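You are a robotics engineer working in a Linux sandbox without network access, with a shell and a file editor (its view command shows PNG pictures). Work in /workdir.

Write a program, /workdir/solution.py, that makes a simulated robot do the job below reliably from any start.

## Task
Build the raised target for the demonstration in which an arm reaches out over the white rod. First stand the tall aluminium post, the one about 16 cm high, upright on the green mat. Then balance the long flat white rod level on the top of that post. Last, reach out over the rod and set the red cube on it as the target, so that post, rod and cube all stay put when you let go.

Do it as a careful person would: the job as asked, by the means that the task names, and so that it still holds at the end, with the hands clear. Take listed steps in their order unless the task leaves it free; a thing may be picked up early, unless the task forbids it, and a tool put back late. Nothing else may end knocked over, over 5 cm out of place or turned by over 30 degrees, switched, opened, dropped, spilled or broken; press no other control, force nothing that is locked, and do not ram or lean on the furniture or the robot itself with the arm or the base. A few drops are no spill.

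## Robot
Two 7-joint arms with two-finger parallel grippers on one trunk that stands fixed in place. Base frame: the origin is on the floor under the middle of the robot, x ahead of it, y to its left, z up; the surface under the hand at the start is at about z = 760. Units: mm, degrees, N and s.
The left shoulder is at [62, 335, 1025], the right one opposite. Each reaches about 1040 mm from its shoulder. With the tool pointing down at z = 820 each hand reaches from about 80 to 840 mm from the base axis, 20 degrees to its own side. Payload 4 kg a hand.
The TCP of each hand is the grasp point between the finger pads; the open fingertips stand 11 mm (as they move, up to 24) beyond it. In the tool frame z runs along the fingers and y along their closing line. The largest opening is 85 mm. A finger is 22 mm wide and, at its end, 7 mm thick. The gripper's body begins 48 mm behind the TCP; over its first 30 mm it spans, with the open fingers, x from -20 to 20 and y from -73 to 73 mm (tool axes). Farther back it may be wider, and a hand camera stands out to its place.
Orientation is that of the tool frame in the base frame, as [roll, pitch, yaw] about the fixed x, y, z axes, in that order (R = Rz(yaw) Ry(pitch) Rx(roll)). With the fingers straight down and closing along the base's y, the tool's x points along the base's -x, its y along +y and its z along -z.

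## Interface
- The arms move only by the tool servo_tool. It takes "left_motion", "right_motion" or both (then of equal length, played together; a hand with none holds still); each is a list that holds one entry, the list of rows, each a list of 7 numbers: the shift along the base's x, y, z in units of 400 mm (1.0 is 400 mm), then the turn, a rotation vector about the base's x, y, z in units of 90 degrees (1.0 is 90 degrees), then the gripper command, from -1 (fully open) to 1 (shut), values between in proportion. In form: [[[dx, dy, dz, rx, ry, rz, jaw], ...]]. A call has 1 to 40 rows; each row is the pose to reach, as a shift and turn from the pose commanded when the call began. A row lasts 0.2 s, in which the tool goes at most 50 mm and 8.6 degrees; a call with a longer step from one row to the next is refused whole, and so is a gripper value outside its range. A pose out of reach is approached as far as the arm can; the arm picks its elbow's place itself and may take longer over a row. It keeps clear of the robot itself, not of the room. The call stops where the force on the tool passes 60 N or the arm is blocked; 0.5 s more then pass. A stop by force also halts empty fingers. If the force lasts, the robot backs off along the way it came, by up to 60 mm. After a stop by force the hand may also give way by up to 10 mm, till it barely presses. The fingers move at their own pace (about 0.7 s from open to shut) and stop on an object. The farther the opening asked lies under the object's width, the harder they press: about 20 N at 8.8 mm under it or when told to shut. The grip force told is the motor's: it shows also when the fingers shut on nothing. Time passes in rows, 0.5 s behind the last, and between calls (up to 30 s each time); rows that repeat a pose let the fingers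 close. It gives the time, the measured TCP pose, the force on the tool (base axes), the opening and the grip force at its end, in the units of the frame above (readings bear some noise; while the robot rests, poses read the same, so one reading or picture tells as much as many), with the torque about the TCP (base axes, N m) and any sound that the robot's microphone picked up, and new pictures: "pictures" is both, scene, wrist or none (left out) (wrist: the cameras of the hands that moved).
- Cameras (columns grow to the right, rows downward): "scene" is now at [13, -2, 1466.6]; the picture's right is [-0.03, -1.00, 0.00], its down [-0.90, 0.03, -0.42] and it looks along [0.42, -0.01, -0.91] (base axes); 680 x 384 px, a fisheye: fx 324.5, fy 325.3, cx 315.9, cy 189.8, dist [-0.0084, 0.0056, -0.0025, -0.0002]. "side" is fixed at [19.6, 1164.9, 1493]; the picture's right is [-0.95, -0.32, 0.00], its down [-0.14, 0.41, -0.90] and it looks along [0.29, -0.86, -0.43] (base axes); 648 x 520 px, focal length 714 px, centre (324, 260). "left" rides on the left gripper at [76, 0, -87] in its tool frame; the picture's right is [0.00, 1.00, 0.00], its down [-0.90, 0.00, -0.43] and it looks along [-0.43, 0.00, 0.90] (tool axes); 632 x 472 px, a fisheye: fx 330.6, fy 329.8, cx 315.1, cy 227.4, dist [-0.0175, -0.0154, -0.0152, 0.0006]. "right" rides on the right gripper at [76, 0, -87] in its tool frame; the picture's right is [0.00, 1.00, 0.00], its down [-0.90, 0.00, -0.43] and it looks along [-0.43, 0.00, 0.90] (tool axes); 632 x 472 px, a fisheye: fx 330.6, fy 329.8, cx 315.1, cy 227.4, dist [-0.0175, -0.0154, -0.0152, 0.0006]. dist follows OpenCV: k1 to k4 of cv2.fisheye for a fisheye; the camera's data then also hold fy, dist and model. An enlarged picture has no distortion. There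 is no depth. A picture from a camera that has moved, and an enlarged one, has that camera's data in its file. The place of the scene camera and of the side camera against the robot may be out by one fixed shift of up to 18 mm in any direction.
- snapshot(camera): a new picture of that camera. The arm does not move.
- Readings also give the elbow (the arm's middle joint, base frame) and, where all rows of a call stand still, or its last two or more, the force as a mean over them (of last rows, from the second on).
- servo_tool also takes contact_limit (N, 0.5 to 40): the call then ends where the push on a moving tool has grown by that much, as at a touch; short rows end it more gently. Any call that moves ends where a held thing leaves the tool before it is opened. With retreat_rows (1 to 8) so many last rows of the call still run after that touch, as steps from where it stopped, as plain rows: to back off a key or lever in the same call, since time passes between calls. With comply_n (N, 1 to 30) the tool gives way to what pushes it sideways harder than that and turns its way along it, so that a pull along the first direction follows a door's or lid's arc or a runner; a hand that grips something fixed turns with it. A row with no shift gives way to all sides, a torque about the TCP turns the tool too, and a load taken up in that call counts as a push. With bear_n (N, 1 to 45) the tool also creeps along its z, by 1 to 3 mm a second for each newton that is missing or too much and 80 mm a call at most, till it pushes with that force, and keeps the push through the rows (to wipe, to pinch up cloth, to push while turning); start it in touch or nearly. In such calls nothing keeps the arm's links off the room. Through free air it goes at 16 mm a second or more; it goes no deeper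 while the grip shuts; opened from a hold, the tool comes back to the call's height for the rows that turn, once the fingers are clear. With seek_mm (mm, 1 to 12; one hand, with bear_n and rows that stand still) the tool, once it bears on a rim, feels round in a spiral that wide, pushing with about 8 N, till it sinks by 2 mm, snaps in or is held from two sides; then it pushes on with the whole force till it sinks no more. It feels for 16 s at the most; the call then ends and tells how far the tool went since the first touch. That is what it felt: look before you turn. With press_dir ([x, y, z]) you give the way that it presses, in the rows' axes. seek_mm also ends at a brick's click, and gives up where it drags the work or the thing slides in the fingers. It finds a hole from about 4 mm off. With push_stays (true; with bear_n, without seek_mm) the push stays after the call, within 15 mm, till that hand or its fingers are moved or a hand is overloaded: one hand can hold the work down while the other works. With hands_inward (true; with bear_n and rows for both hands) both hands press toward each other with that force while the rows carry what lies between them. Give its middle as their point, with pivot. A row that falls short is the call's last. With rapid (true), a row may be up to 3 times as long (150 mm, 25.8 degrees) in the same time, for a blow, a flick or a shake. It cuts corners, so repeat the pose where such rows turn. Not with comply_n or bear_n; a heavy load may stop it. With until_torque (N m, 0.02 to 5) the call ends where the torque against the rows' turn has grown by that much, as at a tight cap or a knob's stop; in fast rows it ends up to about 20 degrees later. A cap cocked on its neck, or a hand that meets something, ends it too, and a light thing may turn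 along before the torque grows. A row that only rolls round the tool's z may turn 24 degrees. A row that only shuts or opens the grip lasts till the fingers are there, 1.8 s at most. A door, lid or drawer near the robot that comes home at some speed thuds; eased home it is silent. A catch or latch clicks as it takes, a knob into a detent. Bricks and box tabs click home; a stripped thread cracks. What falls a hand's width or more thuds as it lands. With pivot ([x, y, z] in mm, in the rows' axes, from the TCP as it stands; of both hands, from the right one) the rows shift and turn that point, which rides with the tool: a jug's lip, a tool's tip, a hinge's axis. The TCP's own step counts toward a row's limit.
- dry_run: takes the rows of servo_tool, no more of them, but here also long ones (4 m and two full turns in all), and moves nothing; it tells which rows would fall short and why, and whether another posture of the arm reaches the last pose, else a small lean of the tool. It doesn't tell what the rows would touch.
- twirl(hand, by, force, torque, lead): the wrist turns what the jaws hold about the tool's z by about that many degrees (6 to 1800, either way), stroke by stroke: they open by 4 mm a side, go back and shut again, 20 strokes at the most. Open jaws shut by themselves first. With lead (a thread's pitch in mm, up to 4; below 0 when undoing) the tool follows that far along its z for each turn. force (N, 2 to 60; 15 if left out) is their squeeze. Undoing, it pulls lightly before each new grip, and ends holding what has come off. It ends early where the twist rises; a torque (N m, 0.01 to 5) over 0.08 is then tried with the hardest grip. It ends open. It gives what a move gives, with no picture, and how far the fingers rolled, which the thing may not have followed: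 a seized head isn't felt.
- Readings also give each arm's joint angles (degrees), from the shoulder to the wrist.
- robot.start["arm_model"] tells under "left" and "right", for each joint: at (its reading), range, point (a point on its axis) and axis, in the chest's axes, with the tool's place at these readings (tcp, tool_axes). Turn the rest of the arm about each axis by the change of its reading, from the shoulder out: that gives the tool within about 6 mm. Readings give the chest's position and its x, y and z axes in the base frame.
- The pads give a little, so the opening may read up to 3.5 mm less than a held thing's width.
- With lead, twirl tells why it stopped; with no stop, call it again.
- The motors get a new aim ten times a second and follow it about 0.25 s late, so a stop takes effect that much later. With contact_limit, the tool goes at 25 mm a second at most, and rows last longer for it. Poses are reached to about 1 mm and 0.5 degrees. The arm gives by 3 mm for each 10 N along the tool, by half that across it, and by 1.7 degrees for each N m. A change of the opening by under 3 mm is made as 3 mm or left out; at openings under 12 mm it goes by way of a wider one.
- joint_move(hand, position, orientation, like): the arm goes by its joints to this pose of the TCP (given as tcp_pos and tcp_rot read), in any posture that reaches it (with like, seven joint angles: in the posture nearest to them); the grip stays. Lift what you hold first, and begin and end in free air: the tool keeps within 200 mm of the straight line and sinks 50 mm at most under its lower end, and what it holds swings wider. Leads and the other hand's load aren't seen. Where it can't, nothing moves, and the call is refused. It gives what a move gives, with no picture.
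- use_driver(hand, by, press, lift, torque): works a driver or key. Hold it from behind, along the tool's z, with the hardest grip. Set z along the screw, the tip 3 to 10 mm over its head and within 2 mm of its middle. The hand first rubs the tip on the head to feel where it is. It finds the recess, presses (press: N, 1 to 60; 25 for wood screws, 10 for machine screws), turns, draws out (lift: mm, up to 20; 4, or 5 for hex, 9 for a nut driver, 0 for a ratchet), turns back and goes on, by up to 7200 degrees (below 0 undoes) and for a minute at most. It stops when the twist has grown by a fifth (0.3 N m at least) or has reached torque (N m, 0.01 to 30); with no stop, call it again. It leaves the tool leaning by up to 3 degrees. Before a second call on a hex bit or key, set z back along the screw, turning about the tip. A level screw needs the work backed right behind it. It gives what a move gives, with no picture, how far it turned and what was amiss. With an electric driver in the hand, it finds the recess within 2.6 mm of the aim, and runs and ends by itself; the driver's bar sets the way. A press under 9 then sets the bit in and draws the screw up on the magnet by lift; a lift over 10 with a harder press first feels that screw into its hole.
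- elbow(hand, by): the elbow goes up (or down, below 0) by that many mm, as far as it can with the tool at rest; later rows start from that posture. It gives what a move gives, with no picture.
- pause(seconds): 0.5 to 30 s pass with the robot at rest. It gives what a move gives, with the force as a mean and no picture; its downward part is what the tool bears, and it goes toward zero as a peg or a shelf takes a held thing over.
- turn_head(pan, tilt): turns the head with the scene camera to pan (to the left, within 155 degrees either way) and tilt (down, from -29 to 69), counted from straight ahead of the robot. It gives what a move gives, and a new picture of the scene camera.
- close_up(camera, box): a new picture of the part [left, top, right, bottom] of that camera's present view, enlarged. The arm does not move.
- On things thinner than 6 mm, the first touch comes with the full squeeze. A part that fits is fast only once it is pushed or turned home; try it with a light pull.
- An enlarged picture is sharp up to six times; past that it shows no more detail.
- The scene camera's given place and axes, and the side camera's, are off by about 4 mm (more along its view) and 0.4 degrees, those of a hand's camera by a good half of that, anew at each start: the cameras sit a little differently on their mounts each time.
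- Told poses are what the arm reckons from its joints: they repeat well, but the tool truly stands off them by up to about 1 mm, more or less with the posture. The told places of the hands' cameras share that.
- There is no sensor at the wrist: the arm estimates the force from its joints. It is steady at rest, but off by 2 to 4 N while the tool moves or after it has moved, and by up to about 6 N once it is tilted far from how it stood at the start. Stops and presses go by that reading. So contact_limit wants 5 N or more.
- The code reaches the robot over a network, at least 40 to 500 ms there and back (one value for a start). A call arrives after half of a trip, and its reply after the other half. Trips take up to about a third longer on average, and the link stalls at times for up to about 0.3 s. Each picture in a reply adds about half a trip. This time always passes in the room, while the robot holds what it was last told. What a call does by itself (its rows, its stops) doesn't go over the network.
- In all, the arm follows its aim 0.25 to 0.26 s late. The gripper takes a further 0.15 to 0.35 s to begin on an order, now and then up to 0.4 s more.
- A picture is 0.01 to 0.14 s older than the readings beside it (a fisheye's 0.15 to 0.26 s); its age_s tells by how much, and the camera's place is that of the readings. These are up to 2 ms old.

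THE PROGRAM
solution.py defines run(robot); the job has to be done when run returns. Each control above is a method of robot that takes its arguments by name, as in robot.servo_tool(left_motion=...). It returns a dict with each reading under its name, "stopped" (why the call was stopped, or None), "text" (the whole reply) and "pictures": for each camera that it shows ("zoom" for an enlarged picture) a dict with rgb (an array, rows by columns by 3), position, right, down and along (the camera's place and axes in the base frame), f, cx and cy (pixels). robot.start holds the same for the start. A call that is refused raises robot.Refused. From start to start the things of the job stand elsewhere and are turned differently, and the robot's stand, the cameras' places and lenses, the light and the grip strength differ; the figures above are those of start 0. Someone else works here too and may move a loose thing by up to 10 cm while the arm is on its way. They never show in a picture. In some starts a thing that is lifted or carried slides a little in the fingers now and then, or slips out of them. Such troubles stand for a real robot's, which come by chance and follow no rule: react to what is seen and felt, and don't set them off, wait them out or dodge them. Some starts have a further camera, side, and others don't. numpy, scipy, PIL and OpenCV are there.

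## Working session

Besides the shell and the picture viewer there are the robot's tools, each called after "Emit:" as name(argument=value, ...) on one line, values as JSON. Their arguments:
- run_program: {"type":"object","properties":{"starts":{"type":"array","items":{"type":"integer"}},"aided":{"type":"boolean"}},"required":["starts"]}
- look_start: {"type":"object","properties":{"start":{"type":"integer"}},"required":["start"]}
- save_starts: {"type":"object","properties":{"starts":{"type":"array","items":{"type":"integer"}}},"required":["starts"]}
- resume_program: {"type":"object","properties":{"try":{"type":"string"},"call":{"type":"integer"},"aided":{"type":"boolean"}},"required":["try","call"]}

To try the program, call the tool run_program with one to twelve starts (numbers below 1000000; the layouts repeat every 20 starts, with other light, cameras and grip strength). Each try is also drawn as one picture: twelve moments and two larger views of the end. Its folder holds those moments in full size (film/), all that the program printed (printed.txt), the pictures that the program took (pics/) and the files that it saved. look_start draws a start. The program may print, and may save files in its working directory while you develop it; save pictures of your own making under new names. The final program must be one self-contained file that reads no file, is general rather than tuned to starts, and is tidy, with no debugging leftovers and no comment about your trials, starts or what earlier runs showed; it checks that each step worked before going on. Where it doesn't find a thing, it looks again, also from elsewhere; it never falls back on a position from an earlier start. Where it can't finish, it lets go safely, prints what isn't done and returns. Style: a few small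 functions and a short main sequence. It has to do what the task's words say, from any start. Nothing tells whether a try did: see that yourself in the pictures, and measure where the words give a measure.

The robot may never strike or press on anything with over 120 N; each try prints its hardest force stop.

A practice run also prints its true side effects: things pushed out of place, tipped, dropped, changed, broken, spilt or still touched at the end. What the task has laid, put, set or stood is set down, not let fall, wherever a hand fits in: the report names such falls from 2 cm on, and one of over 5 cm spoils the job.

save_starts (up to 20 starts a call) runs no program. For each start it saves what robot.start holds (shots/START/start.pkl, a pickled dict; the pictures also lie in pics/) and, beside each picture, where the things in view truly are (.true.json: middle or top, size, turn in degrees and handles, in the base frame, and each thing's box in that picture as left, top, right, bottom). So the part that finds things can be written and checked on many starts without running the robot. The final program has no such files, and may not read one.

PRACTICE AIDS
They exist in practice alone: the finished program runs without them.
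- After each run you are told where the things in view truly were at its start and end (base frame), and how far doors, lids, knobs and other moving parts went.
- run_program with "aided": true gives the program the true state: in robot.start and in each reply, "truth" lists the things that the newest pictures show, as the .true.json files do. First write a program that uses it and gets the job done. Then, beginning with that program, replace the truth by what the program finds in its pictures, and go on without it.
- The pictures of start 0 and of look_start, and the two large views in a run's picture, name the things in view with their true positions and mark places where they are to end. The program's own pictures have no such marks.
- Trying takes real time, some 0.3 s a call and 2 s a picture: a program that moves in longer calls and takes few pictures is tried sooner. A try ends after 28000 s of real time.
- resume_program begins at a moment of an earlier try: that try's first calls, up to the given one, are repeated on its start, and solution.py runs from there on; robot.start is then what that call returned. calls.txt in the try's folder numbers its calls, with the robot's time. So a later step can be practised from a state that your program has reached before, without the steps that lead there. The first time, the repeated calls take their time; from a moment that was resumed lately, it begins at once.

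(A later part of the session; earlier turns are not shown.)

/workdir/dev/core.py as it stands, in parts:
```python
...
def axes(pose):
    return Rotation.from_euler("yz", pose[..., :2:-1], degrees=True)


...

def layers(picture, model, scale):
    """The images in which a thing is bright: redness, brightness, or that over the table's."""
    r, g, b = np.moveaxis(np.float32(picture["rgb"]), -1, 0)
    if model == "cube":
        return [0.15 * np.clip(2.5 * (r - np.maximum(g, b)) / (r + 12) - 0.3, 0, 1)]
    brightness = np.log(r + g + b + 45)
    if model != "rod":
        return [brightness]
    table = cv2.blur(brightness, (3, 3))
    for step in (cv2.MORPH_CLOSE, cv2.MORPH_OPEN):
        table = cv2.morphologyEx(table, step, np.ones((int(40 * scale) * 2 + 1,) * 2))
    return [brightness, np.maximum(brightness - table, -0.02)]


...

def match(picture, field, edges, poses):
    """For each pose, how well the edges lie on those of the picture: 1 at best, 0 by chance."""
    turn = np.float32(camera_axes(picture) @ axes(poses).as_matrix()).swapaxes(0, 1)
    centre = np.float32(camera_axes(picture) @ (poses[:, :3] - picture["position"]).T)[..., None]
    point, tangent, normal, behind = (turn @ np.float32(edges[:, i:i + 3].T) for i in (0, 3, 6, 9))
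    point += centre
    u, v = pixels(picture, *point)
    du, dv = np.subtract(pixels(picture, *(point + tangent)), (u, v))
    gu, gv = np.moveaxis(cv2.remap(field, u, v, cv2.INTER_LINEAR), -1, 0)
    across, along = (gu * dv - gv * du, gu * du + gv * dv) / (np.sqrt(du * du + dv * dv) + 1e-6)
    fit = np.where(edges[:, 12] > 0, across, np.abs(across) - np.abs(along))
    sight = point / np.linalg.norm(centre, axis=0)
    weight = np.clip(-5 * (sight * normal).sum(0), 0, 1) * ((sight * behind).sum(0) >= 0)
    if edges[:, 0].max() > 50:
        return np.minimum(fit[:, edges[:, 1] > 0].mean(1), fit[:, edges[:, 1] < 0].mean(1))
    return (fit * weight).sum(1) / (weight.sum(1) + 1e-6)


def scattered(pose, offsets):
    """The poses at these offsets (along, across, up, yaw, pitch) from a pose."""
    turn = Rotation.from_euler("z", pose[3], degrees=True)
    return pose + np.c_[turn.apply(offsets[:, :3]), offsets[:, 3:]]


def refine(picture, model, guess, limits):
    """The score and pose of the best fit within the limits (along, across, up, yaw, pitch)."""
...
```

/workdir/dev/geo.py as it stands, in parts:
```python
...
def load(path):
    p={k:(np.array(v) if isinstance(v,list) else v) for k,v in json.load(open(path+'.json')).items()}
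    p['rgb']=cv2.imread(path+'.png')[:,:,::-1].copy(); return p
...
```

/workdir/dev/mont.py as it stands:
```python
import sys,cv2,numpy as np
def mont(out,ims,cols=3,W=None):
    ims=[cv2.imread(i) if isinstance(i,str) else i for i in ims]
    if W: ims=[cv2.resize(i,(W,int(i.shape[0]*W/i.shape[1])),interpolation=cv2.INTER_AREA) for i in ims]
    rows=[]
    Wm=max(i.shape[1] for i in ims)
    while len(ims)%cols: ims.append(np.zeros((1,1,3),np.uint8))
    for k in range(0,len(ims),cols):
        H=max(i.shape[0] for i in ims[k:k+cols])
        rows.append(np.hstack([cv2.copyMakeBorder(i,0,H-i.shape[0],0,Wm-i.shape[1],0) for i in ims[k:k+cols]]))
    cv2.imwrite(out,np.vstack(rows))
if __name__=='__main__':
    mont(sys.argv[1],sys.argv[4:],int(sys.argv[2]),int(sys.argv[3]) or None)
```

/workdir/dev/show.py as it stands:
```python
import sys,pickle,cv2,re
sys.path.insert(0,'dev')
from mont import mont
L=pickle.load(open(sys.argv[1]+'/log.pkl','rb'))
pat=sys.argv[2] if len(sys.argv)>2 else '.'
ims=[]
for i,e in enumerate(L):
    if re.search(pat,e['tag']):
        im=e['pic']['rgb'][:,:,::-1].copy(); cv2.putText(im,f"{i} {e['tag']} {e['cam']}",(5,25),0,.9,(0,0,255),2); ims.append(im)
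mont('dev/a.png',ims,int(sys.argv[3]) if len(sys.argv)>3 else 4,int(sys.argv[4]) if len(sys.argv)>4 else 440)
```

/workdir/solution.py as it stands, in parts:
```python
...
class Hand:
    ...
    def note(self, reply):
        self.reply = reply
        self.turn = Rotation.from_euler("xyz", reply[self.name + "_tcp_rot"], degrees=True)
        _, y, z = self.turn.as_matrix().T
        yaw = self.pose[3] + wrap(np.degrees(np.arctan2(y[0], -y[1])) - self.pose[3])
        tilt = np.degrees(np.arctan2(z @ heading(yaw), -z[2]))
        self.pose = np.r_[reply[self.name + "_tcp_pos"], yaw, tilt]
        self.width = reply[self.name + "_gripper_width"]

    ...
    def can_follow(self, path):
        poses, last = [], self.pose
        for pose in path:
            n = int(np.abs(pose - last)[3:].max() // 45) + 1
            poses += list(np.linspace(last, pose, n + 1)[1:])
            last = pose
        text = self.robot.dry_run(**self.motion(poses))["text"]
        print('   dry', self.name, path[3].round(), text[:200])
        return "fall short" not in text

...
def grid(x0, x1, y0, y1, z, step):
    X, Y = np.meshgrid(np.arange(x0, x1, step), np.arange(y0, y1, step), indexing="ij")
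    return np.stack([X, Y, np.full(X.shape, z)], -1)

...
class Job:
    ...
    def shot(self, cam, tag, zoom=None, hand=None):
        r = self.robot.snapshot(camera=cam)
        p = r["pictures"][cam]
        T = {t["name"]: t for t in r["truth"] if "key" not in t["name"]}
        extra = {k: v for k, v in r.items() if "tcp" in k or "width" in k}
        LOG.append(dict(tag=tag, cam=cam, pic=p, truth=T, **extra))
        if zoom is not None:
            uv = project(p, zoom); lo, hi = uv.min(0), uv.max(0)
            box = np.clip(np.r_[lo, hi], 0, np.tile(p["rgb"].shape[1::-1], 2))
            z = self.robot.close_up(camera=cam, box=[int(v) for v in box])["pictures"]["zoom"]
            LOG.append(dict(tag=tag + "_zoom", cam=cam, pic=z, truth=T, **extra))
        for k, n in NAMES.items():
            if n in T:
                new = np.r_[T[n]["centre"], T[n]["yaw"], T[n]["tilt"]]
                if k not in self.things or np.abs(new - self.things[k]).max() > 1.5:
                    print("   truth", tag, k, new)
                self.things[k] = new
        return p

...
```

```bash
cd /workdir; python - <<'E'
import re
s=open('dev/core.py').read()
a=s.index('def layers'); b=s.index('def match')
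s=s[:a]+'''def highlight(picture, model, scale):
    """An image that shows the thing well: redness, brightness, or that over the table's."""
    r, g, b = np.moveaxis(np.float32(picture["rgb"]), -1, 0)
    if model == "cube":
        return 0.15 * np.clip(2.5 * (r - np.maximum(g, b)) / (r + 12) - 0.3, 0, 1)
    brightness = np.log(r + g + b + 45)
    if model != "rod":
        return brightness
    table = cv2.blur(brightness, (3, 3))
    for step in (cv2.MORPH_CLOSE, cv2.MORPH_OPEN):
        table = cv2.morphologyEx(table, step, np.ones((int(40 * scale) * 2 + 1,) * 2))
    return np.maximum(brightness - table, -0.02)


def edge_field(picture, model, pose, blur_mm):
    """The picture's gradient, scaled so that faint edges count almost as much as strong ones."""
    scale = picture["f"] / np.linalg.norm(pose[:3] - picture["position"])
    blur = max(0.9, blur_mm * scale)
    field = blur * np.dstack(np.gradient(cv2.GaussianBlur(highlight(picture, model, scale), (0, 0), blur))[::-1])
    peak = cv2.dilate(np.linalg.norm(field, axis=2), np.ones((2 * int(blur) + 3,) * 2))
    return np.float32(field / (peak[..., None] + 0.008))


'''+s[b:]
open('dev/core.py','w').write(s)
E
cat > dev/tl.py <<'E'
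import sys,pickle,time,glob,re; sys.path.insert(0,'dev')
from core import *
from collections import defaultdict
np.set_printoptions(suppress=True,precision=1,linewidth=200)
rng=np.random.default_rng(1)
R=defaultdict(list)
for f in sorted(glob.glob('runs/00[34]*/log.pkl')):
    for e in pickle.load(open(f,'rb')):
        if e['tag'] not in ('rod_look','rod_held_zoom','survey_zoom') or 'white rod' not in e['truth']: continue
        t=e['truth']['white rod']; T=np.r_[t['centre'],t['yaw'],0]
        sp=np.array([40,8,0 if e['cam']!='scene' else 10,3,0.])
        g=scattered(T,(sp*rng.uniform(-1,1,5)*0.5)[None])[0]
        s,p=refine(e['pic'],'rod',g,sp)
        R[e['tag'],T[2]>800].append(np.r_[axes(T).inv().apply(p[:3]-T[:3]),p[3]-T[3],s])
for key,v in R.items():
    v=np.array(v); print(key,len(v),'\n along',v[:,0],'\n across',v[:,1],'\n z',v[:,2],'\n yaw',v[:,3],'\n score',(100*v[:,4]).round().astype(int))
E
python dev/tl.py;  python dev/show.py runs/004_start4 'rod_' 4 480
```

```text
('survey_zoom', np.False_) 19 
 along [ -6.8  -6.5  -1.5   2.    0.9   0.7   8.4   4.3   4.4   4.4  -0.3  -0.3  12.9  12.8 -10.9 -10.8   4.8   4.7   4.8] 
 across [-4.6 -5.   4.9  4.3 10.3  9.4 -0.2 -5.3 -5.2 -5.5  4.6  4.6 -7.1 -7.1 -0.4 -0.4  2.7  2.6  3.1] 
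 z [-1.8 -0.4  9.4  8.2  4.5  6.9 13.3  3.   3.2  2.6  2.6  2.5  5.4  5.3 -3.2 -3.5  7.4  7.6  6.7] 
 yaw [ 0.1  0.1  3.6 -1.6 -0.   0.3 -0.3 -0.3 -0.3 -0.3 -0.3 -0.3 -0.4 -0.4  0.6  0.6  0.2  0.2  0.2] 
 score [60 61 20 21 64 79 61 62 62 62 53 53 60 60 42 41 58 58 58]
('rod_look', np.False_) 7 
 along [ 4.   7.4 10.1 -2.4 -3.2 -4.7  0.2] 
 across [ 0.8  0.7  0.9 -0.4  2.6 -7.3  1. ] 
 z [0. 0. 0. 0. 0. 0. 0.] 
 yaw [ 0.1  0.5  0.7  0.4 -0.6  2.2  3.6] 
 score [30 33 75 26 23 19 21]
('rod_held_zoom', np.True_) 6 
 along [-4.7 -3.4  6.3 -2.2 15.5 -1.2] 
 across [-5.4  4.1  3.7  5.4  0.3 -6.8] 
 z [-0.2 11.5  0.8  3.8 -7.8 -4.3] 
 yaw [ 0.   0.2 -0.1 -0.2 -0.5 -1. ] 
 score [51 29 43 55 41 29]
('survey_zoom', np.True_) 12 
 along [-5.1 -5.1 -4.5 -3.6  6.2  6.2 -0.7 -0.8 14.4 14.3 -2.  -2. ] 
 across [-4.2 -4.3  5.8  4.9 -4.8 -4.7  4.3  4.5 -1.8 -1.6 -9.  -8.9] 
 z [-0.  -0.  11.4 13.9  2.7  2.6  3.2  3.5  3.4  3.2 -4.7 -4.9] 
 yaw [-0.5 -0.5 -0.1 -0.1 -0.5 -0.5 -0.8 -0.8 -0.2 -0.2  0.5  0.5] 
 score [72 64 70 73 77 69 71 63 74 67 73 65]
```

View /workdir/dev/a.png

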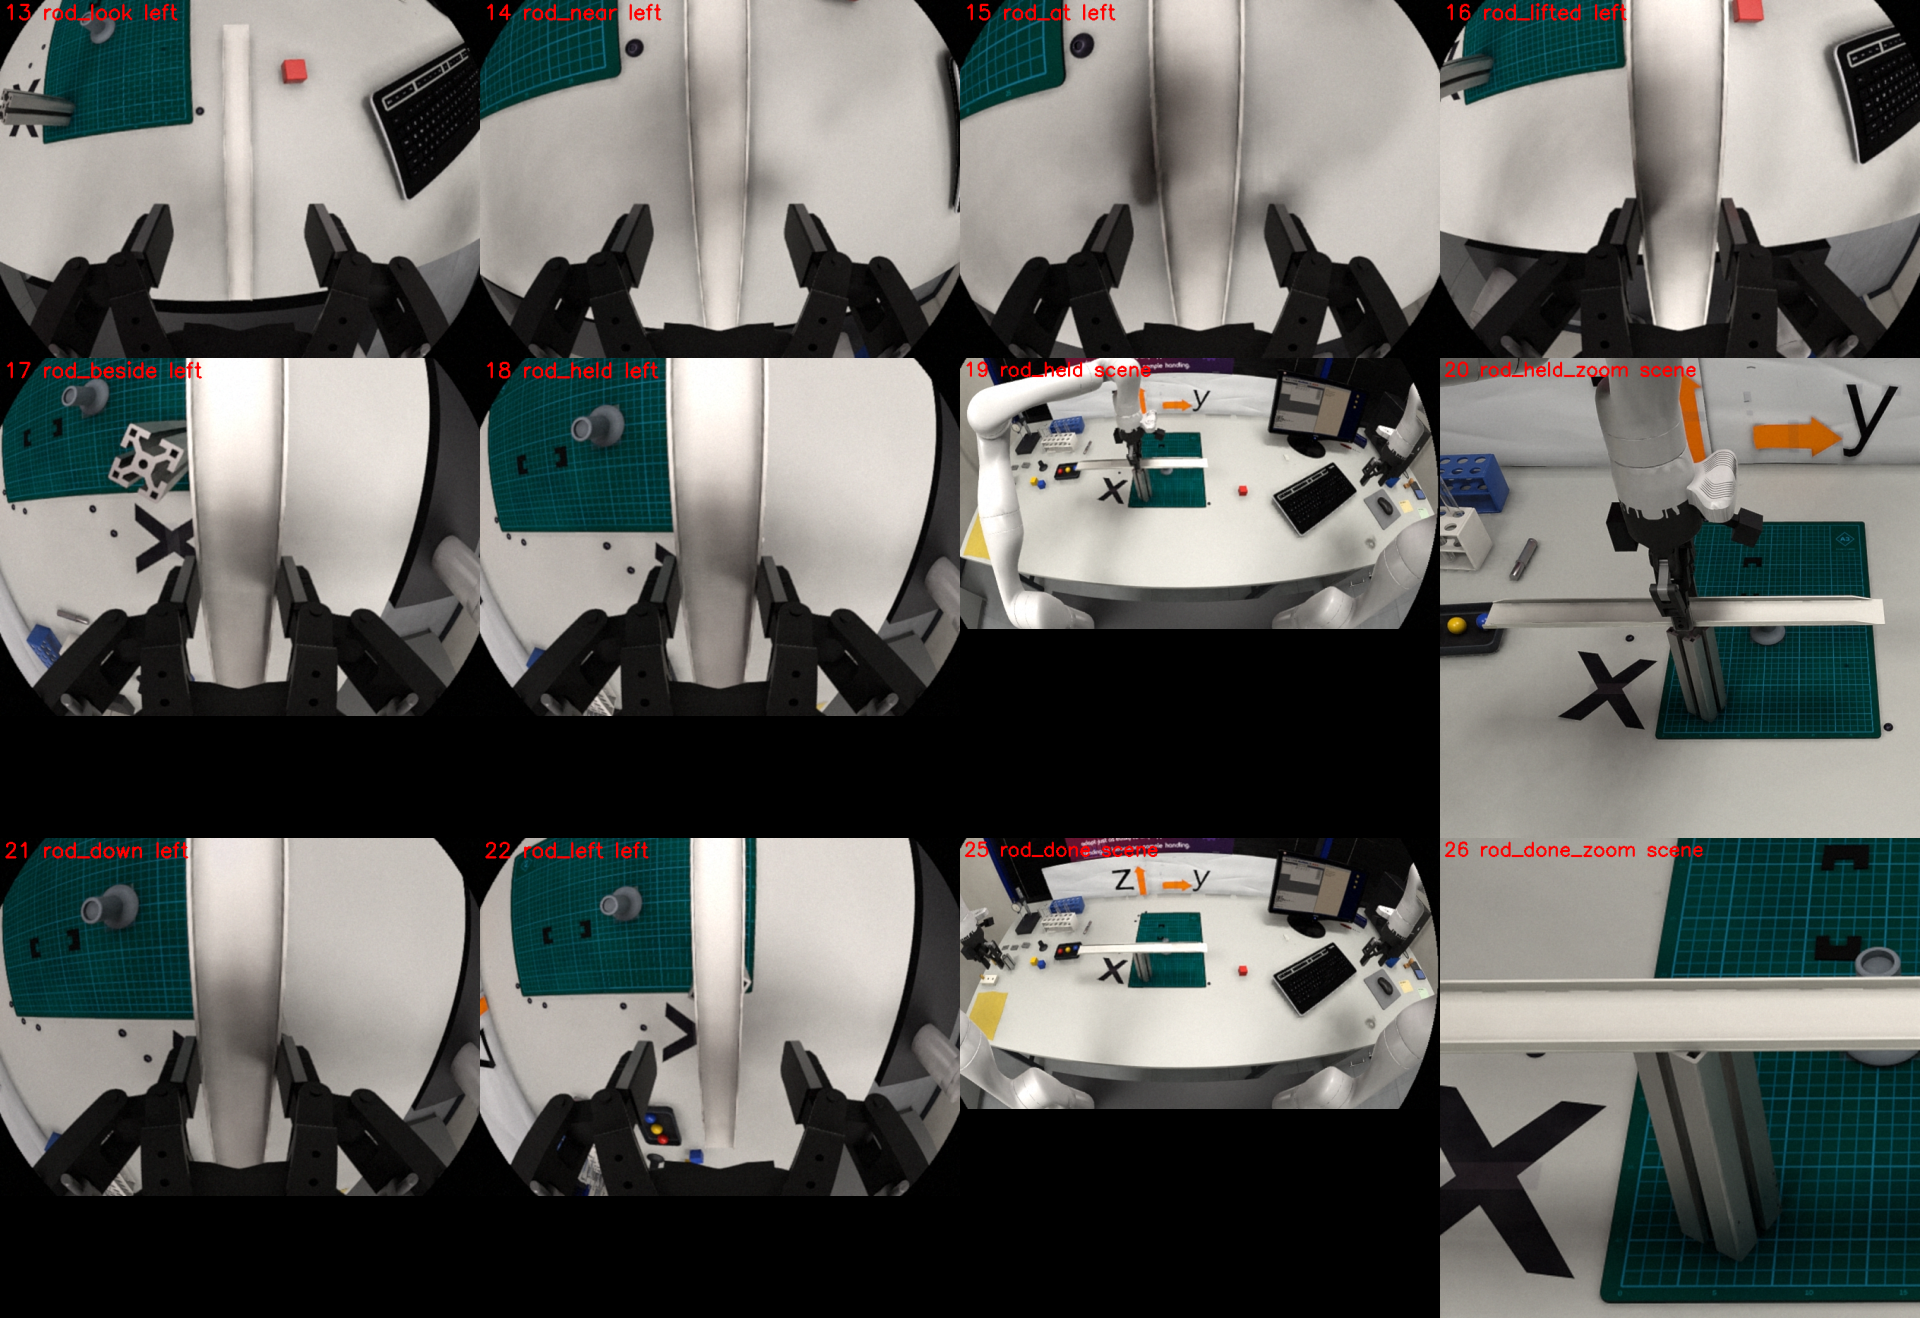

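```bash
cd /workdir; cat > dev/core.py <<'E'
"""Stand the post on the mat, balance the rod on the post and set the cube on the rod.

A pose is [x, y, z, yaw, pitch] in mm and degrees, the pitch tipping the top toward the yaw.
A hand's x points to its camera and its z up the wrist; the rod is long in x, the post in z.
"""
import itertools

import cv2
import numpy as np
from numpy.linalg import norm
from scipy.spatial.transform import Rotation

TABLE, MAT, TRAVEL_HEIGHT = 760.0, 763.0, 1040.0
WORK_MIDDLE, WORK_EXTENT = np.array([630.0, 20, TABLE]), np.array([440, 460])
SHOULDERS = {"right": np.array([62.0, -335, 1025]), "left": np.array([62.0, 335, 1025])}
SIZES = {"post": np.array([40, 40, 160]), "rod": np.array([454, 40, 8]), "cube": np.array([30, 30, 30])}
SUPPORTS = {"rod": "post", "cube": "rod"}
PITCHES = {"post": [(0, 0), (90, 90)], "rod": [(0, 0), (2, 40)], "cube": [(0, 0)]}
LEANS = {"post": (0, 20, 40, 55, 70, 85), "rod": (0, 12, 24), "cube": (0, 15, 30, 45, 55)}
LEAST_SCORE = {"post": 0.38, "band": 0.33, "rod": 0.3, "rod middle": 0.25, "cube": 0.5}
ATTEMPTS = 14
RANDOM = np.random.default_rng(0)


class Setback(Exception):
    """A step did not work, and the table has to be looked at anew."""


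def require(condition, complaint):
    if not condition:
        raise Setback(complaint)


# Poses

def wrap(angle, period=360):
    return (angle + period / 2) % period - period / 2


def axes(pose):
    return Rotation.from_euler("yz", pose[..., :2:-1], degrees=True)


def shifted(pose, own=(0, 0, 0), up=0):
    return np.r_[pose[:3] + axes(pose).apply(own) + [0, 0, up], pose[3:]]


def at_height(pose, z):
    return np.r_[pose[:2], z, pose[3:]]


def offset(pose, origin):
    return axes(origin).inv().apply(pose[..., :3] - origin[:3])


def carried(rider, old, new):
    """Where the rider gets to as something fixed to it goes from the old pose to the new."""
    return np.r_[shifted(new, offset(rider, old))[:3], rider[3:] + new[3:] - old[3:]]


def apart(a, b):
    return norm(a[..., :2] - b[..., :2], axis=-1)


def half_height(kind, pitch):
    length, _, height = SIZES[kind]
    return (length * np.abs(np.sin(np.radians(pitch))) + height * np.abs(np.cos(np.radians(pitch)))) / 2


def corners(kind, pose, margin):
    box = np.array(list(itertools.product((-1, 1), repeat=3))) * (SIZES[kind] / 2 + margin)
    return pose[:3] + axes(pose).apply(box)


def namings(kind, pose):
    """The poses that a symmetric thing has all at once."""
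    if kind == "rod":
        return [pose, np.r_[pose[:3], pose[3] + 180, -pose[4]]]
    return [pose + [0, 0, 0, turn, 0] for turn in range(0, 360, 180 if pose[4] > 45 else 90)]


# Vision: the edges of a thing's known shape are fitted to those in a picture

def edge(line, normal, spacing, behind=(0, 0, 0), signed=True):
    """Samples of a line with its bright side on the left, seen while `behind` faces away."""
    rows = []
    for a, b in zip(np.array(line[:-1], float), np.array(line[1:], float)):
        count = max(1, round(norm(b - a) / spacing))
        rows += [[*(a + (b - a) * (i + 0.5) / count), *(b - a) / norm(b - a), *normal, *behind, signed]
                 for i in range(count)]
    return np.array(rows)


def copies(edges, axis, angles):
    turns = [Rotation.from_euler(axis, angle, degrees=True) for angle in angles]
    return np.vstack([np.c_[turn.apply(edges[:, :12].reshape(-1, 3)).reshape(-1, 12), edges[:, 12]]
                      for turn in turns])


def post_edges():
    slot = [(20, -4.1), (15.7, -4.1), (15.7, -10), (13.2, -10), (7.8, -4.4)]
    slot += [(x, -y) for x, y in slot[::-1]]
    hole = [(12.8, 12.8), (12.8, 17.8), (17.8, 17.8), (17.8, 12.8), (12.8, 12.8)]
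    bore = [(0, 3.4), (2.4, 2.4), (3.4, 0)]
    end = [edge([(x, y, 80) for x, y in line], (0, 0, 1), 4) for line in (slot, hole, bore)]
    side = [edge([(20, -4.1, -78), (20, -4.1, 78)], (1, 0, 0), 8),
            edge([(20, 19.6, -78), (20, 19.6, 78)], (1, 0, 0), 16, signed=False),
            edge([(20, -19, 80), (20, -5, 80)], (1, 0, 0), 7, signed=False),
            edge([(20, 5, 80), (20, 19, 80)], (1, 0, 0), 7, signed=False)]
    return copies(copies(np.vstack(end + side), "z", (0, 90, 180, 270)), "x", (0, 180))


def rod_edges():
    side = edge([(-205, -20, 4), (205, -20, 4)], (0, 0, 1), 5)
    end = edge([(227, -18, -1), (227, 18, -1)], (0, 0, 1), 2)
    return copies(np.vstack([side, end]), "z", (0, 180))


def cube_edges():
    outline = edge([(-13, -14.8, 14.8), (13, -14.8, 14.8)], (0, 0, 1), 4, behind=(0, -1, 0))
    face = copies(outline, "z", (0, 90, 180, 270))
    return np.vstack([copies(face, "x", (0, 90, 180, 270)), copies(face, "y", (90, 270))])


EDGES = {"post": post_edges(), "rod": rod_edges(), "band": rod_edges(), "cube": cube_edges()}
EDGES["rod middle"] = EDGES["rod"][np.abs(EDGES["rod"][:, 0]) < 110]


def camera_axes(picture):
    return np.array([picture["right"], picture["down"], picture["along"]])


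def pixels(picture, x, y, z):
    """Columns and rows of points that are given in the camera's axes."""
    if picture.get("model") == "fisheye":
        radius = np.sqrt(x * x + y * y) + 1e-6
        angle = np.arctan2(radius, z)
        scale = angle * np.polyval(np.float32([*picture["dist"][::-1], 1]), angle * angle) / radius
    else:
        scale = 1 / np.maximum(z, 1)
    return (picture["cx"] + picture["f"] * x * scale,
            picture["cy"] + picture.get("fy", picture["f"]) * y * scale)


def project(picture, points):
    local = (points - picture["position"]) @ camera_axes(picture).T
    return np.stack(pixels(picture, *np.moveaxis(local, -1, 0)), -1).astype(np.float32)


def sample(image, picture, points):
    return cv2.remap(np.float32(image), project(picture, points), None, cv2.INTER_LINEAR)


def snapshot(robot, camera):
    return dict(robot.snapshot(camera=camera)["pictures"][camera], camera=camera)


def enlarged(robot, picture, points):
    """A close-up of the part of a snapshot that shows the points."""
    spots, size = project(picture, points), np.array(picture["rgb"].shape[1::-1])
    box = np.r_[np.clip(spots.min(0), 0, size - 40), np.clip(spots.max(0), 40, size)]
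    return robot.close_up(camera=picture["camera"], box=box.astype(int).tolist())["pictures"]["zoom"]


def highlight(picture, model, scale):
    """An image that shows the thing well: redness, brightness, or that over the table's."""
    r, g, b = np.moveaxis(np.float32(picture["rgb"]), -1, 0)
    if model == "cube":
        return 0.15 * np.clip(2.5 * (r - np.maximum(g, b)) / (r + 12) - 0.3, 0, 1)
    brightness = np.log(r + g + b + 45)
    if model != "band":
        return brightness
    table = cv2.blur(brightness, (3, 3))
    for step in (cv2.MORPH_CLOSE, cv2.MORPH_OPEN):
        table = cv2.morphologyEx(table, step, np.ones((int(40 * scale) * 2 + 1,) * 2))
    return np.maximum(brightness - table, -0.02)


def edge_field(picture, model, pose, blur_mm):
    """The picture's gradient, scaled so that faint edges count almost as much as strong ones."""
    scale = picture["f"] / norm(pose[:3] - picture["position"])
    blur = max(0.9, blur_mm * scale)
    image = cv2.GaussianBlur(highlight(picture, model, scale), (0, 0), blur)
    field = blur * np.dstack(np.gradient(image)[::-1])
    peak = cv2.dilate(norm(field, axis=2), np.ones((2 * int(blur) + 3,) * 2))
    return np.float32(field / (peak[..., None] + 0.008))


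def match(picture, field, model, poses, samples=None):
    """For each pose, how well the edges lie on those of the picture: 1 at best, 0 by chance."""
    edges = np.random.default_rng(0).permutation(EDGES[model])[:samples]
    turn = np.float32(camera_axes(picture) @ axes(poses).as_matrix()).swapaxes(0, 1)
    centre = np.float32(camera_axes(picture) @ (poses[:, :3] - picture["position"]).T)[..., None]
    point, tangent, normal, behind = (turn @ np.float32(edges[:, i:i + 3].T) for i in (0, 3, 6, 9))
    point += centre
    u, v = pixels(picture, *point)
    du, dv = np.subtract(pixels(picture, *(point + tangent)), (u, v))
    gu, gv = np.moveaxis(cv2.remap(field, u, v, cv2.INTER_LINEAR), -1, 0)
    across, along = (gu * dv - gv * du, gu * du + gv * dv) / (np.sqrt(du * du + dv * dv) + 1e-6)
    if model == "band":
        return np.minimum(across[:, edges[:, 1] > 0].mean(1), across[:, edges[:, 1] < 0].mean(1))
    fit = np.where(edges[:, 12] > 0, across, np.abs(across) - np.abs(along))
    sight = point / norm(centre, axis=0)
    weight = np.clip(-5 * (sight * normal).sum(0), 0, 1) * ((sight * behind).sum(0) >= 0)
    return (fit * weight).sum(1) / (weight.sum(1) + 1e-6)


def scattered(pose, offsets):
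    """The poses at these offsets (along, across, up, yaw, pitch) from a pose."""
    turn = Rotation.from_euler("z", pose[3], degrees=True)
    return pose + np.c_[turn.apply(offsets[:, :3]), offsets[:, 3:]]


def refine(picture, model, guess, limits):
    """The score and pose of the best fit within the limits (along, across, up, yaw, pitch)."""
    mean, cover = np.zeros(5), np.eye(5) / 4
    for blur in (4, 3) if model == "band" else (2.5, 1.2, 0.5):
        field = edge_field(picture, model, guess, blur)
        cover = cover + np.eye(5) / 200
        for count in (400, 160, 160, 160, 160, 160):
            trials = np.clip(RANDOM.multivariate_normal(mean, cover, count), -1, 1)
            best = trials[match(picture, field, model, scattered(guess, trials * limits)).argsort()[-16:]]
            cover = 0.3 * cover + 0.7 * (best - mean).T @ (best - mean) / len(best)
            mean = best.mean(0)
    pose = scattered(guess, mean[None] * limits)
    return match(picture, field, model, pose)[0], pose[0]


def measure(picture, model, guess, limits):
    score, pose = refine(picture, model, guess, limits)
    require(score > LEAST_SCORE[model], f"the {model} is not where it was expected")
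    return pose


def shortlist(picture, kind, model, poses):
    """The few distinct ones among many poses that fit the picture best."""
    field = edge_field(picture, model, poses.mean(0), 5 if model == "band" else 2.5)
    for samples, keep in ((20 if model == "band" else 48, 2000), (300, 100)):
        parts = np.array_split(poses, len(poses) // 1000 + 1)
        scores = np.concatenate([match(picture, field, model, part, samples) for part in parts])
        poses = poses[scores.argsort()[:-keep:-1]]
    chosen = []
    while len(poses) and len(chosen) < 4:
        chosen.append(poses[0])
        poses = poses[(np.abs(offset(poses, poses[0])) > SIZES[kind] / 2).any(1)]
    return chosen


def search(robot, picture, kind, floor, extent, pitches):
    """The pose of a thing that rests within extent of the point floor, or None."""
    count, model = 200000, "band" if kind == "rod" else kind
    pitch = RANDOM.uniform(*pitches, count)
    poses = np.c_[floor[:2] + extent * RANDOM.uniform(-1, 1, (count, 2)), floor[2] + half_height(kind, pitch),
                  RANDOM.uniform(-180, 180, count), pitch]
    limits = {"post": (20, 20, 20, 20), "rod": (100, 14, 14, 3), "cube": (12, 12, 10, 45)}[kind]
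    limits += (min(5, np.ptp(pitches)),)
    reach = np.r_[np.broadcast_to(extent, 2) + SIZES[kind].max() / 4, 0]
    view = enlarged(robot, picture, floor + reach * [(1, 1, 0), (1, -1, 0), (-1, 1, 0), (-1, -1, 0)]) if picture["camera"] == "scene" and np.max(extent) > 200 else picture
    score, pose = max((refine(view, model, guess, limits) for guess in shortlist(view, kind, model, poses)),
                      key=lambda fit: fit[0])
    if picture["camera"] == "scene":
        score, pose = refine(enlarged(robot, picture, corners(kind, pose, 50)), model, pose, limits)
    if score < LEAST_SCORE[model]:
        return None
    ray = pose[:3] - picture["position"]
    return np.r_[pose[:3] + ray * (floor[2] + half_height(kind, pose[4]) - pose[2]) / ray[2], pose[3:]]


# Arms

class Hand:
    """One arm, moved from pose to pose."""

    def __init__(self, robot, name):
        self.robot, self.name, self.shoulder = robot, name, SHOULDERS[name]
        self.opening, self.taken_at = 85, None
        self.pose = np.array([0, 0, 0, -120 * np.sign(self.shoulder[1]), 0])
        self.note(robot.start)

    def note(self, reply):
        tool = Rotation.from_euler("xyz", reply[self.name + "_tcp_rot"], degrees=True)
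        self.turn = tool * Rotation.from_euler("x", 180, degrees=True)
        m = self.turn.as_matrix()
        yaw, pitch = np.degrees(np.arctan2([-m[0, 1], -m[2, 0]], [m[1, 1], m[2, 2]]))
        self.pose = np.r_[reply[self.name + "_tcp_pos"], self.pose[3] + wrap(yaw - self.pose[3]), pitch]
        self.width, self.elbow = reply[self.name + "_gripper_width"], reply[self.name + "_elbow"]

    def motion(self, poses):
        rows, last = [], np.zeros(3)
        for pose in poses:
            turn = (axes(pose) * self.turn.inv()).as_rotvec(degrees=True)
            last = min(turn, turn * (1 - 360 / max(norm(turn), 1e-6)), key=lambda way: norm(way - last))
            rows.append([*(pose[:3] - self.pose[:3]) / 400, *last / 90, 1 - 2 * self.opening / 85])
        return {self.name + "_motion": [np.array(rows).tolist()]}

    def servo(self, poses, **options):
        """Follows the poses and tells why the arm stopped early, if it did."""
        reply = self.robot.servo_tool(**self.motion(poses), **options)
        self.pose = poses[len(poses) // 2]
        self.note(reply)
        return reply["stopped"]

    def can_follow(self, path):
        poses = [pose for a, b in zip([self.pose] + path, path)
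                 for pose in np.linspace(a, b, int(norm((b - a)[3:]) // 45) + 2)[1:]]
        return "fall short" not in self.robot.dry_run(**self.motion(poses))["text"]

    def move(self, goal, step=45, **options):
        way = goal - self.pose
        count = int(1.5 * max(norm(way[:3]) / step, norm(way[3:]) / 7.5)) + 1
        share = np.linspace(0, 1, count + 1)[1:, None]
        for poses in np.array_split(self.pose + way * share ** 2 * (3 - 2 * share), (count + 29) // 30):
            stopped = self.servo(poses, **options)
            require(not stopped, stopped)
            if self.elbow[2] < 1020:
                self.note(self.robot.elbow(hand=self.name, by=200))

    def feel(self, expected, overrun):
        """Goes straight down to a touch, which is tried again where it comes early."""
        goal = shifted(expected, up=-overrun)
        for last_try in (False, True):
            count = min(40, int(norm((goal - self.pose)[:3]) / 1.2) + 1)
            touched = self.servo(np.linspace(self.pose, goal, count + 1)[1:], contact_limit=7)
            if last_try or self.pose[2] < expected[2] + 4:
                return bool(touched)
            self.move(shifted(self.pose, up=3))

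    def grip(self, opening):
        self.opening = opening
        self.servo([self.pose] * 4)

    def route(self, goal):
        """Out along the fingers to a safe height, across, and down to the goal."""
        if norm(goal - self.pose) < 70:
            return [goal]
        z = max(TRAVEL_HEIGHT, goal[2])
        out = shifted(self.pose, (0, 0, max(0, z - self.pose[2]) / 2))
        return [at_height(out, max(out[2], z)), at_height(shifted(goal, (0, 0, (z - goal[2]) / 3)), z), goal]

    def travel(self, goal):
        for pose in self.route(goal):
            if norm(pose - self.pose) > 2:
                self.move(pose)

    def let_go(self, opening):
        self.grip(opening)
        self.taken_at = None
        self.move(shifted(self.pose, (0, 0, 80)), 20)

    def put_back(self):
        """Returns what the hand still holds to where it was taken."""
        if self.taken_at is not None and self.width > 15:
            origin, self.taken_at = self.taken_at, None
            try:
                if apart(origin, self.pose) > 10:
                    z = max(origin[2], self.pose[2]) + 30
                    self.move(at_height(self.pose, z), 25)
                    self.move(at_height(origin, z), 30)
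                self.move(at_height(origin, min(origin[2] + 25, self.pose[2])), 25)
                self.feel(origin, 10)
            finally:
                self.let_go(65)

    def park(self):
        """Lets go and moves aside, into a posture with the elbow up."""
        self.put_back()
        self.taken_at = None
        goal = np.array([380, 580 * np.sign(self.shoulder[1]), 1080, 0, 0])
        if norm(goal - self.pose) > 10:
            self.travel(goal)
            self.note(self.robot.joint_move(hand=self.name, position=goal[:3].tolist(), orientation=[180, 0, 0],
                                            like=[-38, 13, 0, 88, 0, 78, 38]))


# The table as a whole

class Scene:
    """Where the things are, and which of them have been set down in their places."""

    def __init__(self, robot):
        self.robot, self.hands = robot, [Hand(robot, name) for name in SHOULDERS]
        self.things, self.placed = {}, {}
        self.grid = np.stack(np.mgrid[350:1120:4, -350:550:4, MAT:MAT + 1], -1)[:, :, 0]

    def survey(self):
        """Looks over the table with the hands clear, and forgets the places that no longer hold."""
        for hand in self.hands:
            hand.park()
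        self.robot.turn_head(pan=0, tilt=53)
        self.view, self.things, done = snapshot(self.robot, "scene"), {}, {}
        for kind in SIZES:
            self.find(kind, self.view)
        self.map_table()
        for kind, pose in self.placed.items():
            if kind not in self.things or norm((self.things[kind] - pose)[[0, 1, 2, 4]]) > 40 or not self.in_place(kind):
                break
            done[kind] = pose
        self.placed = done
        self.things.update(done)

    def find(self, kind, picture):
        places = [(WORK_MIDDLE, WORK_EXTENT, pitches) for pitches in PITCHES[kind]]
        support = self.things.get(SUPPORTS.get(kind))
        if support is not None and support[2] > TABLE + 60:
            places.insert(0, (shifted(support, up=80 if kind == "rod" else 0)[:3], 40, (0, 0)))
        for place in places:
            pose = search(self.robot, picture, kind, *place)
            if pose is not None:
                self.things[kind] = pose
                return True
        return False

    def find_from_elsewhere(self, kind):
        for hand, x in itertools.product(self.hands, (600, 400)):
            side = np.sign(hand.shoulder[1])
            hand.travel(np.array([x, 300 * side, 1100, -45 * side, -15]))
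            found = self.find(kind, snapshot(self.robot, hand.name))
            hand.park()
            if found:
                return
        raise Setback(f"the {kind} is nowhere to be seen")

    def map_table(self):
        """Marks dark obstacles in the view, and on a grid the room to the mat's rim and to things on it."""
        r, g, b = np.moveaxis(cv2.GaussianBlur(np.float32(self.view["rgb"]), (0, 0), 1), -1, 0)
        green, grey = (g > 1.5 * r + 8) & (g > 0.75 * b), r + g + b
        dark = (grey < 0.5 * np.median(sample(grey, self.view, self.grid))) & ~green
        self.obstacles = cv2.GaussianBlur(np.float32(dark), (0, 0), 4)
        mat = cv2.medianBlur(np.uint8(sample(green, self.view, self.grid) > 0.5), 5)
        require(mat.any(), "the green mat is nowhere to be seen")
        cv2.fillConvexPoly(mat, cv2.convexHull(cv2.findNonZero(mat)), 1)
        free = np.uint8(green)
        if "post" in self.things:
            outline = cv2.convexHull(np.int32(project(self.view, corners("post", self.things["post"], 10))))
            cv2.fillConvexPoly(free, outline, 1)
        free = mat & cv2.medianBlur(np.uint8(sample(free, self.view, self.grid) > 0.5), 3)
        self.to_rim, self.room = (4 * cv2.distanceTransform(area, cv2.DIST_L2, 5) for area in (mat, free))

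    def in_place(self, kind):
        pose = self.things[kind]
        if kind == "post":
            return self.to_rim.flat[apart(self.grid, pose).argmin()] > 30
        return pose[2] > MAT + 150 and apart(pose, self.things[SUPPORTS[kind]]) < 25

    def goal(self, kind):
        """Where a thing belongs: the post on a free part of the mat in easy reach, the others over it."""
        if kind != "post":
            height, yaw = (84, 0) if kind == "rod" else (97, self.things["rod"][3])
            return np.r_[shifted(self.things["post"], up=height)[:3], yaw, 0]
        cost = np.minimum(*(apart(self.grid, shoulder) for shoulder in SHOULDERS.values()))
        cost += 20 * np.maximum(0, 62 - self.room)
        for other, distance in (("cube", 220), ("rod", 140)):
            if other in self.things:
                cost += np.maximum(0, distance - apart(self.grid, self.things[other]))
        return np.r_[self.grid.reshape(-1, 3)[cost.argmin()] + [0, 0, 80], 0, 0]


# Planning

def grasp(kind, pose, lean):
    """The pose of a hand that holds the thing, leaning back by that angle."""
    cos, sin = np.cos(np.radians(lean)), np.sin(np.radians(lean))
    lowest = 32 if kind == "post" else -4
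    return shifted(pose, (-12 * sin, 0, lowest + 24 * cos + 11 * sin)) - [0, 0, 0, 0, lean]


def lookout(kind, pick):
    """A pose clear above a grasp, from which the hand's camera sees the whole thing."""
    if kind == "rod":
        return np.r_[pick[:2], pick[2] + 235, pick[3], -18]
    return shifted(pick, (0, 0, 105), up=70 * abs(np.sin(np.radians(pick[4]))))


def gap(kind, pose, centres, radii):
    """How far balls stay from a thing."""
    outside = np.maximum(0, np.abs(offset(centres, pose)) - SIZES[kind] / 2)
    return (norm(outside, axis=1) - radii).min()


HAND_BALLS = np.array([(0, side * y, z, r) for side in (-1, 1) for y, z, r in ((39, -8, 13), (49, 28, 22), (45, 60, 28))]
                      + [(0, 0, 110, 42), (-48, 0, 100, 28), (80, 0, 98, 25), (58, 25, 155, 26), (58, -25, 155, 26),
                         (0, 0, 170, 46), (0, 0, 240, 48), (0, 0, 310, 55)], float)


def strain(scene, hand, pose, others):
    """How awkward a hand's pose is: for its reach, the table, the other things and obstacles."""
    centres, radii = pose[:3] + axes(pose).apply(HAND_BALLS[:, :3]), HAND_BALLS[:, 3]
    reach = norm(centres[-1] - hand.shoulder)
    cost = max(0, reach - 680) + 50 * max(0, reach - 730) + max(0, 330 - reach)
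    gaps = [gap(kind, scene.things[kind], centres, radii) for kind in others if kind in scene.things]
    gaps.append((centres[:, 2] - radii - TABLE)[6:].min())
    cost += sum(0.3 * max(0, 30 - each) ** 2 for each in gaps)
    return cost + 20 * sample(scene.obstacles, scene.view, centres[None]).sum()


def facing(hand, pose):
    """The pose with its yaw counted the short way from the arm's direction, and the cost of that twist."""
    ahead = np.degrees(np.arctan2(*(pose[:2] - hand.shoulder[:2])[::-1]))
    twist = wrap(pose[3] - ahead)
    return np.r_[pose[:3], ahead + twist, pose[4]], 0.1 * abs(twist) + 2 * max(0, abs(twist) - 130)


def picks(scene, hand, kind, lean):
    others = set(SIZES) - {kind}
    for pose in namings(kind, scene.things[kind]):
        pose, cost = facing(hand, pose)
        pick = grasp(kind, pose, lean)
        yield cost + sum(strain(scene, hand, at, others) for at in (pick, lookout(kind, pick))), pose


def places(scene, hand, kind, lean, goal):
    for turn in range(0, 360, 180 if kind == "cube" else 15):
        pose, cost = facing(hand, goal + [0, 0, 0, turn, 0])
        if kind == "rod":
            cost += 60 * abs(np.cos(np.radians(pose[3])))
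            if "cube" in scene.things:
                cost += 2 * max(0, 140 - gap(kind, pose, at_height(scene.things["cube"], pose[2])[None], 0))
        yield cost + strain(scene, hand, shifted(grasp(kind, pose, lean), up=30), ()), pose


def carry_path(hand, kind, pick, place):
    """The hand's way from a grasp to high over its place: toward the robot first, turning last."""
    z = max(pick[2], place[2]) + (80 if kind == "post" else 45)
    overreach = max(0, apart(pick, hand.shoulder) - 930)
    inward = np.r_[(hand.shoulder - pick[:3])[:2] * overreach / apart(pick, hand.shoulder), 0, 0, 0]
    start = shifted(pick + inward, (0, 0, 40 * (kind == "cube")), up=12)
    if kind == "post":
        bend = np.r_[min(start[0], place[0]), start[1], z, (pick[3] + place[3]) / 2, place[4]]
    else:
        bend = np.r_[place[:2], z, pick[3:]]
    return [start, at_height(start, z), bend, at_height(place, z)]


def plan(scene, kind, whim):
    """The hand, its lean and the thing's poses before and after, for the easiest way that is in reach."""
    options, goal = [], scene.goal(kind)
    for hand, lean in itertools.product(scene.hands, LEANS[kind]):
        ends = sorted(places(scene, hand, kind, lean, goal), key=lambda option: option[0])[:2]
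        for (start_cost, start), (end_cost, end) in itertools.product(picks(scene, hand, kind, lean), ends):
            cost = start_cost + end_cost + (5 if kind == "rod" else 0.6) * lean + 0.15 * abs(end[3] - start[3])
            options.append((cost + whim * RANDOM.random(), hand, lean, start, end))
    for _, hand, lean, start, end in sorted(options, key=lambda option: option[0])[:20]:
        pick, place = grasp(kind, start, lean), grasp(kind, end, lean)
        if hand.can_follow(hand.route(lookout(kind, pick)) + [pick] + carry_path(hand, kind, pick, place) + [place]):
            return hand, lean, start, end
    raise Setback(f"the {kind} is out of reach")


# Steps

def approach(scene, kind, whim):
    """Brings a hand over the thing, planning anew until its camera finds the thing as planned."""
    for _ in range(4):
        hand, lean, start, end = plan(scene, kind, whim)
        scene.hands[hand is scene.hands[0]].park()
        hand.opening = 85 if kind == "post" else 68
        hand.travel(lookout(kind, grasp(kind, start, lean)))
        picture, pitch = snapshot(scene.robot, hand.name), abs(start[4])
        play = 6 if kind == "rod" and pitch > 1 else 0
        floor = shifted(start, up=-half_height(kind, pitch))[:3]
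        seen = search(scene.robot, picture, kind, floor, 130, (max(0, pitch - play), pitch + play))
        require(seen is not None, f"the {kind} is gone from where it was seen")
        if kind == "rod":
            seen = measure(picture, "rod", seen, (15, 4, play, 1.5, play / 3))
        scene.things[kind] = seen
        seen = min(namings(kind, seen), key=lambda pose: abs(wrap(pose[3] - start[3])))
        seen[3] = start[3] + wrap(seen[3] - start[3])
        if norm(seen - start) < 12:
            return hand, lean, seen, end
    raise Setback(f"the {kind} does not stay in one place")


def take(scene, hand, kind, lean, pose):
    """Closes in on the thing, looking on the way, and grips it. Gives its pose in the grip."""
    model, limits = ("rod middle", (0, 7, 5, 3, 0)) if kind == "rod" else (kind, (7, 7, 7, 6, 0))
    hand.move(shifted(grasp(kind, pose, lean), (0, 0, 55)), 30)
    pose = measure(snapshot(scene.robot, hand.name), model, pose, limits)
    pick = grasp(kind, pose, lean)
    hand.move(shifted(pick, up=8 * (kind == "rod")), contact_limit=8)
    measure(snapshot(scene.robot, hand.name), model, pose, limits)
    if kind == "rod":
        hand.grip(56)
        hand.feel(shifted(pick, up=-3), 5)
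        hand.move(shifted(hand.pose, up=3.5))
    require(norm(hand.pose - pick) < 9, f"the hand does not get to the {kind}")
    hand.grip(0)
    if abs(hand.width - SIZES[kind][1]) > 4:
        hand.let_go(70)
        raise Setback(f"the grip on the {kind} failed")
    hand.taken_at = hand.pose
    return shifted(pose, (0, offset(hand.pose, pose)[1], 0))


def aim_post(scene, hand, held, end):
    seen = measure(snapshot(scene.robot, hand.name), "post", held, (12, 4, 14, 3, 12))
    return seen, end


def aim_rod(scene, hand, held, end):
    """Compares the held rod and the post under it in one picture of the head."""
    picture = snapshot(scene.robot, "scene")
    post = search(scene.robot, picture, "post", at_height(end, MAT)[:3], 130, (0, 0))
    require(post is not None, "the post is gone from under the rod")
    seen = measure(enlarged(scene.robot, picture, corners("rod", held, 60)), "band", held, (45, 35, 0, 3, 5))
    along, across, _ = offset(at_height(post, seen[2]), seen)
    if abs(across) > 14 or abs(along) > 25:
        scene.things["post"][:2] = scene.placed["post"][:2] = end[:2] = shifted(held, (along, across, 0))[:2]
    return np.r_[shifted(end, (-along, 0, 0))[:2], held[2], held[3], seen[4]] if abs(along) <= 25 else held, end


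def aim_cube(scene, hand, held, end):
    """Compares the held cube and the rod under it in one picture of the hand."""
    picture = snapshot(scene.robot, hand.name)
    seen = measure(picture, "cube", held, (10, 5, 10, 3, 12))
    rod = measure(picture, "rod middle", shifted(end, up=-13), (0, 10, 6, 4, 0))
    return seen, at_height(rod, end[2])


def put(scene, hand, kind, held, end):
    """Lowers the held thing by feel onto its place and lets go."""
    held, end = {"post": aim_post, "rod": aim_rod, "cube": aim_cube}[kind](scene, hand, held, end)
    place = carried(hand.pose, held, end)
    hand.move(at_height(place, hand.pose[2]), 20)
    hand.move(shifted(place, up=18), 20)
    require(hand.feel(place, 16) and hand.pose[2] < place[2] + 14, f"the {kind} does not come to rest on its place")
    require(hand.width > 15, f"the {kind} slipped out")
    hand.let_go(SIZES[kind][1] + 24)
    scene.placed[kind] = end


def transfer(scene, kind, whim):
    if kind not in scene.things:
        scene.find_from_elsewhere(kind)
    hand, lean, start, end = approach(scene, kind, whim)
    start = take(scene, hand, kind, lean, start)
    pick = hand.pose
    for pose in carry_path(hand, kind, pick, carried(pick, start, end)):
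        if norm(pose - hand.pose) > 2:
            hand.move(pose, 30)
    put(scene, hand, kind, carried(start, pick, hand.pose), end)


def run(robot):
    scene, setbacks = Scene(robot), 0
    for attempt in range(ATTEMPTS + 1):
        try:
            scene.survey()
            undone = [kind for kind in SIZES if kind not in scene.placed]
            if not undone or attempt == ATTEMPTS:
                break
            transfer(scene, undone[0], whim=10 * max(0, setbacks - 1))
        except (Setback, robot.Refused) as setback:
            setbacks += 1
            print("Setback:", setback)
    undone = [kind for kind in SIZES if kind not in scene.placed]
    print("Not in place: " + ", ".join(undone) if undone else "Post, rod and cube are in place.")
E
cat > dev/wrapper.py <<'E'


# ---- development logging (not part of the final program)
import pickle, sys, time, traceback
np.set_printoptions(suppress=True, precision=1, linewidth=220)
_N = {"post": "aluminium profile post", "rod": "white rod", "cube": "red cube"}
_LOG, _T, _OUT = [], {}, []
def _say(*a): _OUT.append(" ".join(str(x) for x in a))
def _where():
    return ">".join(f.name for f in traceback.extract_stack() if f.name in ("survey", "find_from_elsewhere", "approach", "take", "aim_post", "aim_rod", "aim_cube", "put", "put_back", "park", "verify", "turn_over"))
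class _Proxy:
    def __init__(s, r): s.r = r; s.start = r.start; s.Refused = r.Refused; s.n = 0
    def __getattr__(s, name):
        def call(**k):
            s.n += 1
            r = getattr(s.r, name)(**k)
            for t in r.get("truth") or []:
                for kind, n in _N.items():
                    if t["name"] == n:
                        new = np.r_[t["centre"], t["yaw"], t["tilt"]]
                        if kind not in _T or np.abs(new - _T[kind]).max() > 1.5: _say("   TRUTH", kind, new)
                        _T[kind] = new
            if name in ("snapshot", "close_up"):
                for c, p in r["pictures"].items():
                    p["id"] = len(_LOG)
                    _LOG.append(dict(tag=_where() + ("_zoom" if c == "zoom" else ""), cam=k["camera"], pic=p, truth=dict(_T), call=s.n,
                                     **{a: b for a, b in r.items() if "tcp" in a or "width" in a}))
            elif name == "dry_run":
                if "fall short" in r["text"]: _say("   dry", list(k)[0], r["text"][:160])
            elif name != "turn_head":
                h = k.get("hand") or list(k)[0].split("_")[0]
                _say(f"#{s.n} {r['clock']:.1f} {_where()} {name} {h}", np.array(r[h + "_tcp_pos"]), np.array(r[h + "_tcp_rot"]).round(), "w", r[h + "_gripper_width"], "F", np.array(r[h + "_contact_force"]).round(),
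                     "e", round(r[h + "_elbow"][2]), "lim" if "contact_limit" in k else "", (r["stopped"] or "")[:90])
            return r
        return call
_refine = refine
def refine(picture, model, guess, limits):
    score, pose = _refine(picture, model, guess, limits)
    kind = {"band": "rod", "rod middle": "rod"}.get(model, model)
    err = ""
    if kind in _T:
        t = _T[kind]; err = np.r_[offset(pose, np.r_[t[:3], t[3] + wrap(pose[3] - t[3], 360) // 90 * 0, 0]) if kind == "rod" else pose[:3] - t[:3], wrap(pose[3] - t[3], 180 if kind == "rod" else 90)]
    _say(f"   fit {_where()} pic{picture.get('id')} {model} {score:.2f}", pose, "err", err)
    return score, pose
_plan = plan
def plan(scene, kind, *a):
    out = _plan(scene, kind, *a); _say("PLAN", kind, out[0].name, *out[1:]); return out
_print = print
def print(*a):
    _say("PRINT", *a); _print(*[str(x)[:110] for x in a])
_run = run
def run(robot):
    try:
        robot = _Proxy(robot)
        if "_before" in globals(): _before(robot)
        _run(robot)
    finally:
        open("log.txt", "w").write("\n".join(_OUT) + "\n")
        for e in _LOG: e["pic"] = dict(e["pic"], rgb=cv2.imencode(".png", e["pic"]["rgb"])[1])
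        pickle.dump(_LOG, open("log.pkl", "wb"))
E
cat > dev/mk.sh <<'E'
#!/bin/sh
cd /workdir; cat dev/core.py dev/wrapper.py "$@" > solution.py; python -m py_compile solution.py && wc -l dev/core.py
E
chmod +x dev/mk.sh; dev/mk.sh; df -h /workdir | tail -1; du -sh runs/004_start1
```

```text
656 dev/core.py
/dev/vda        252G  2.0G   80G   3% /
74M	runs/004_start1
```

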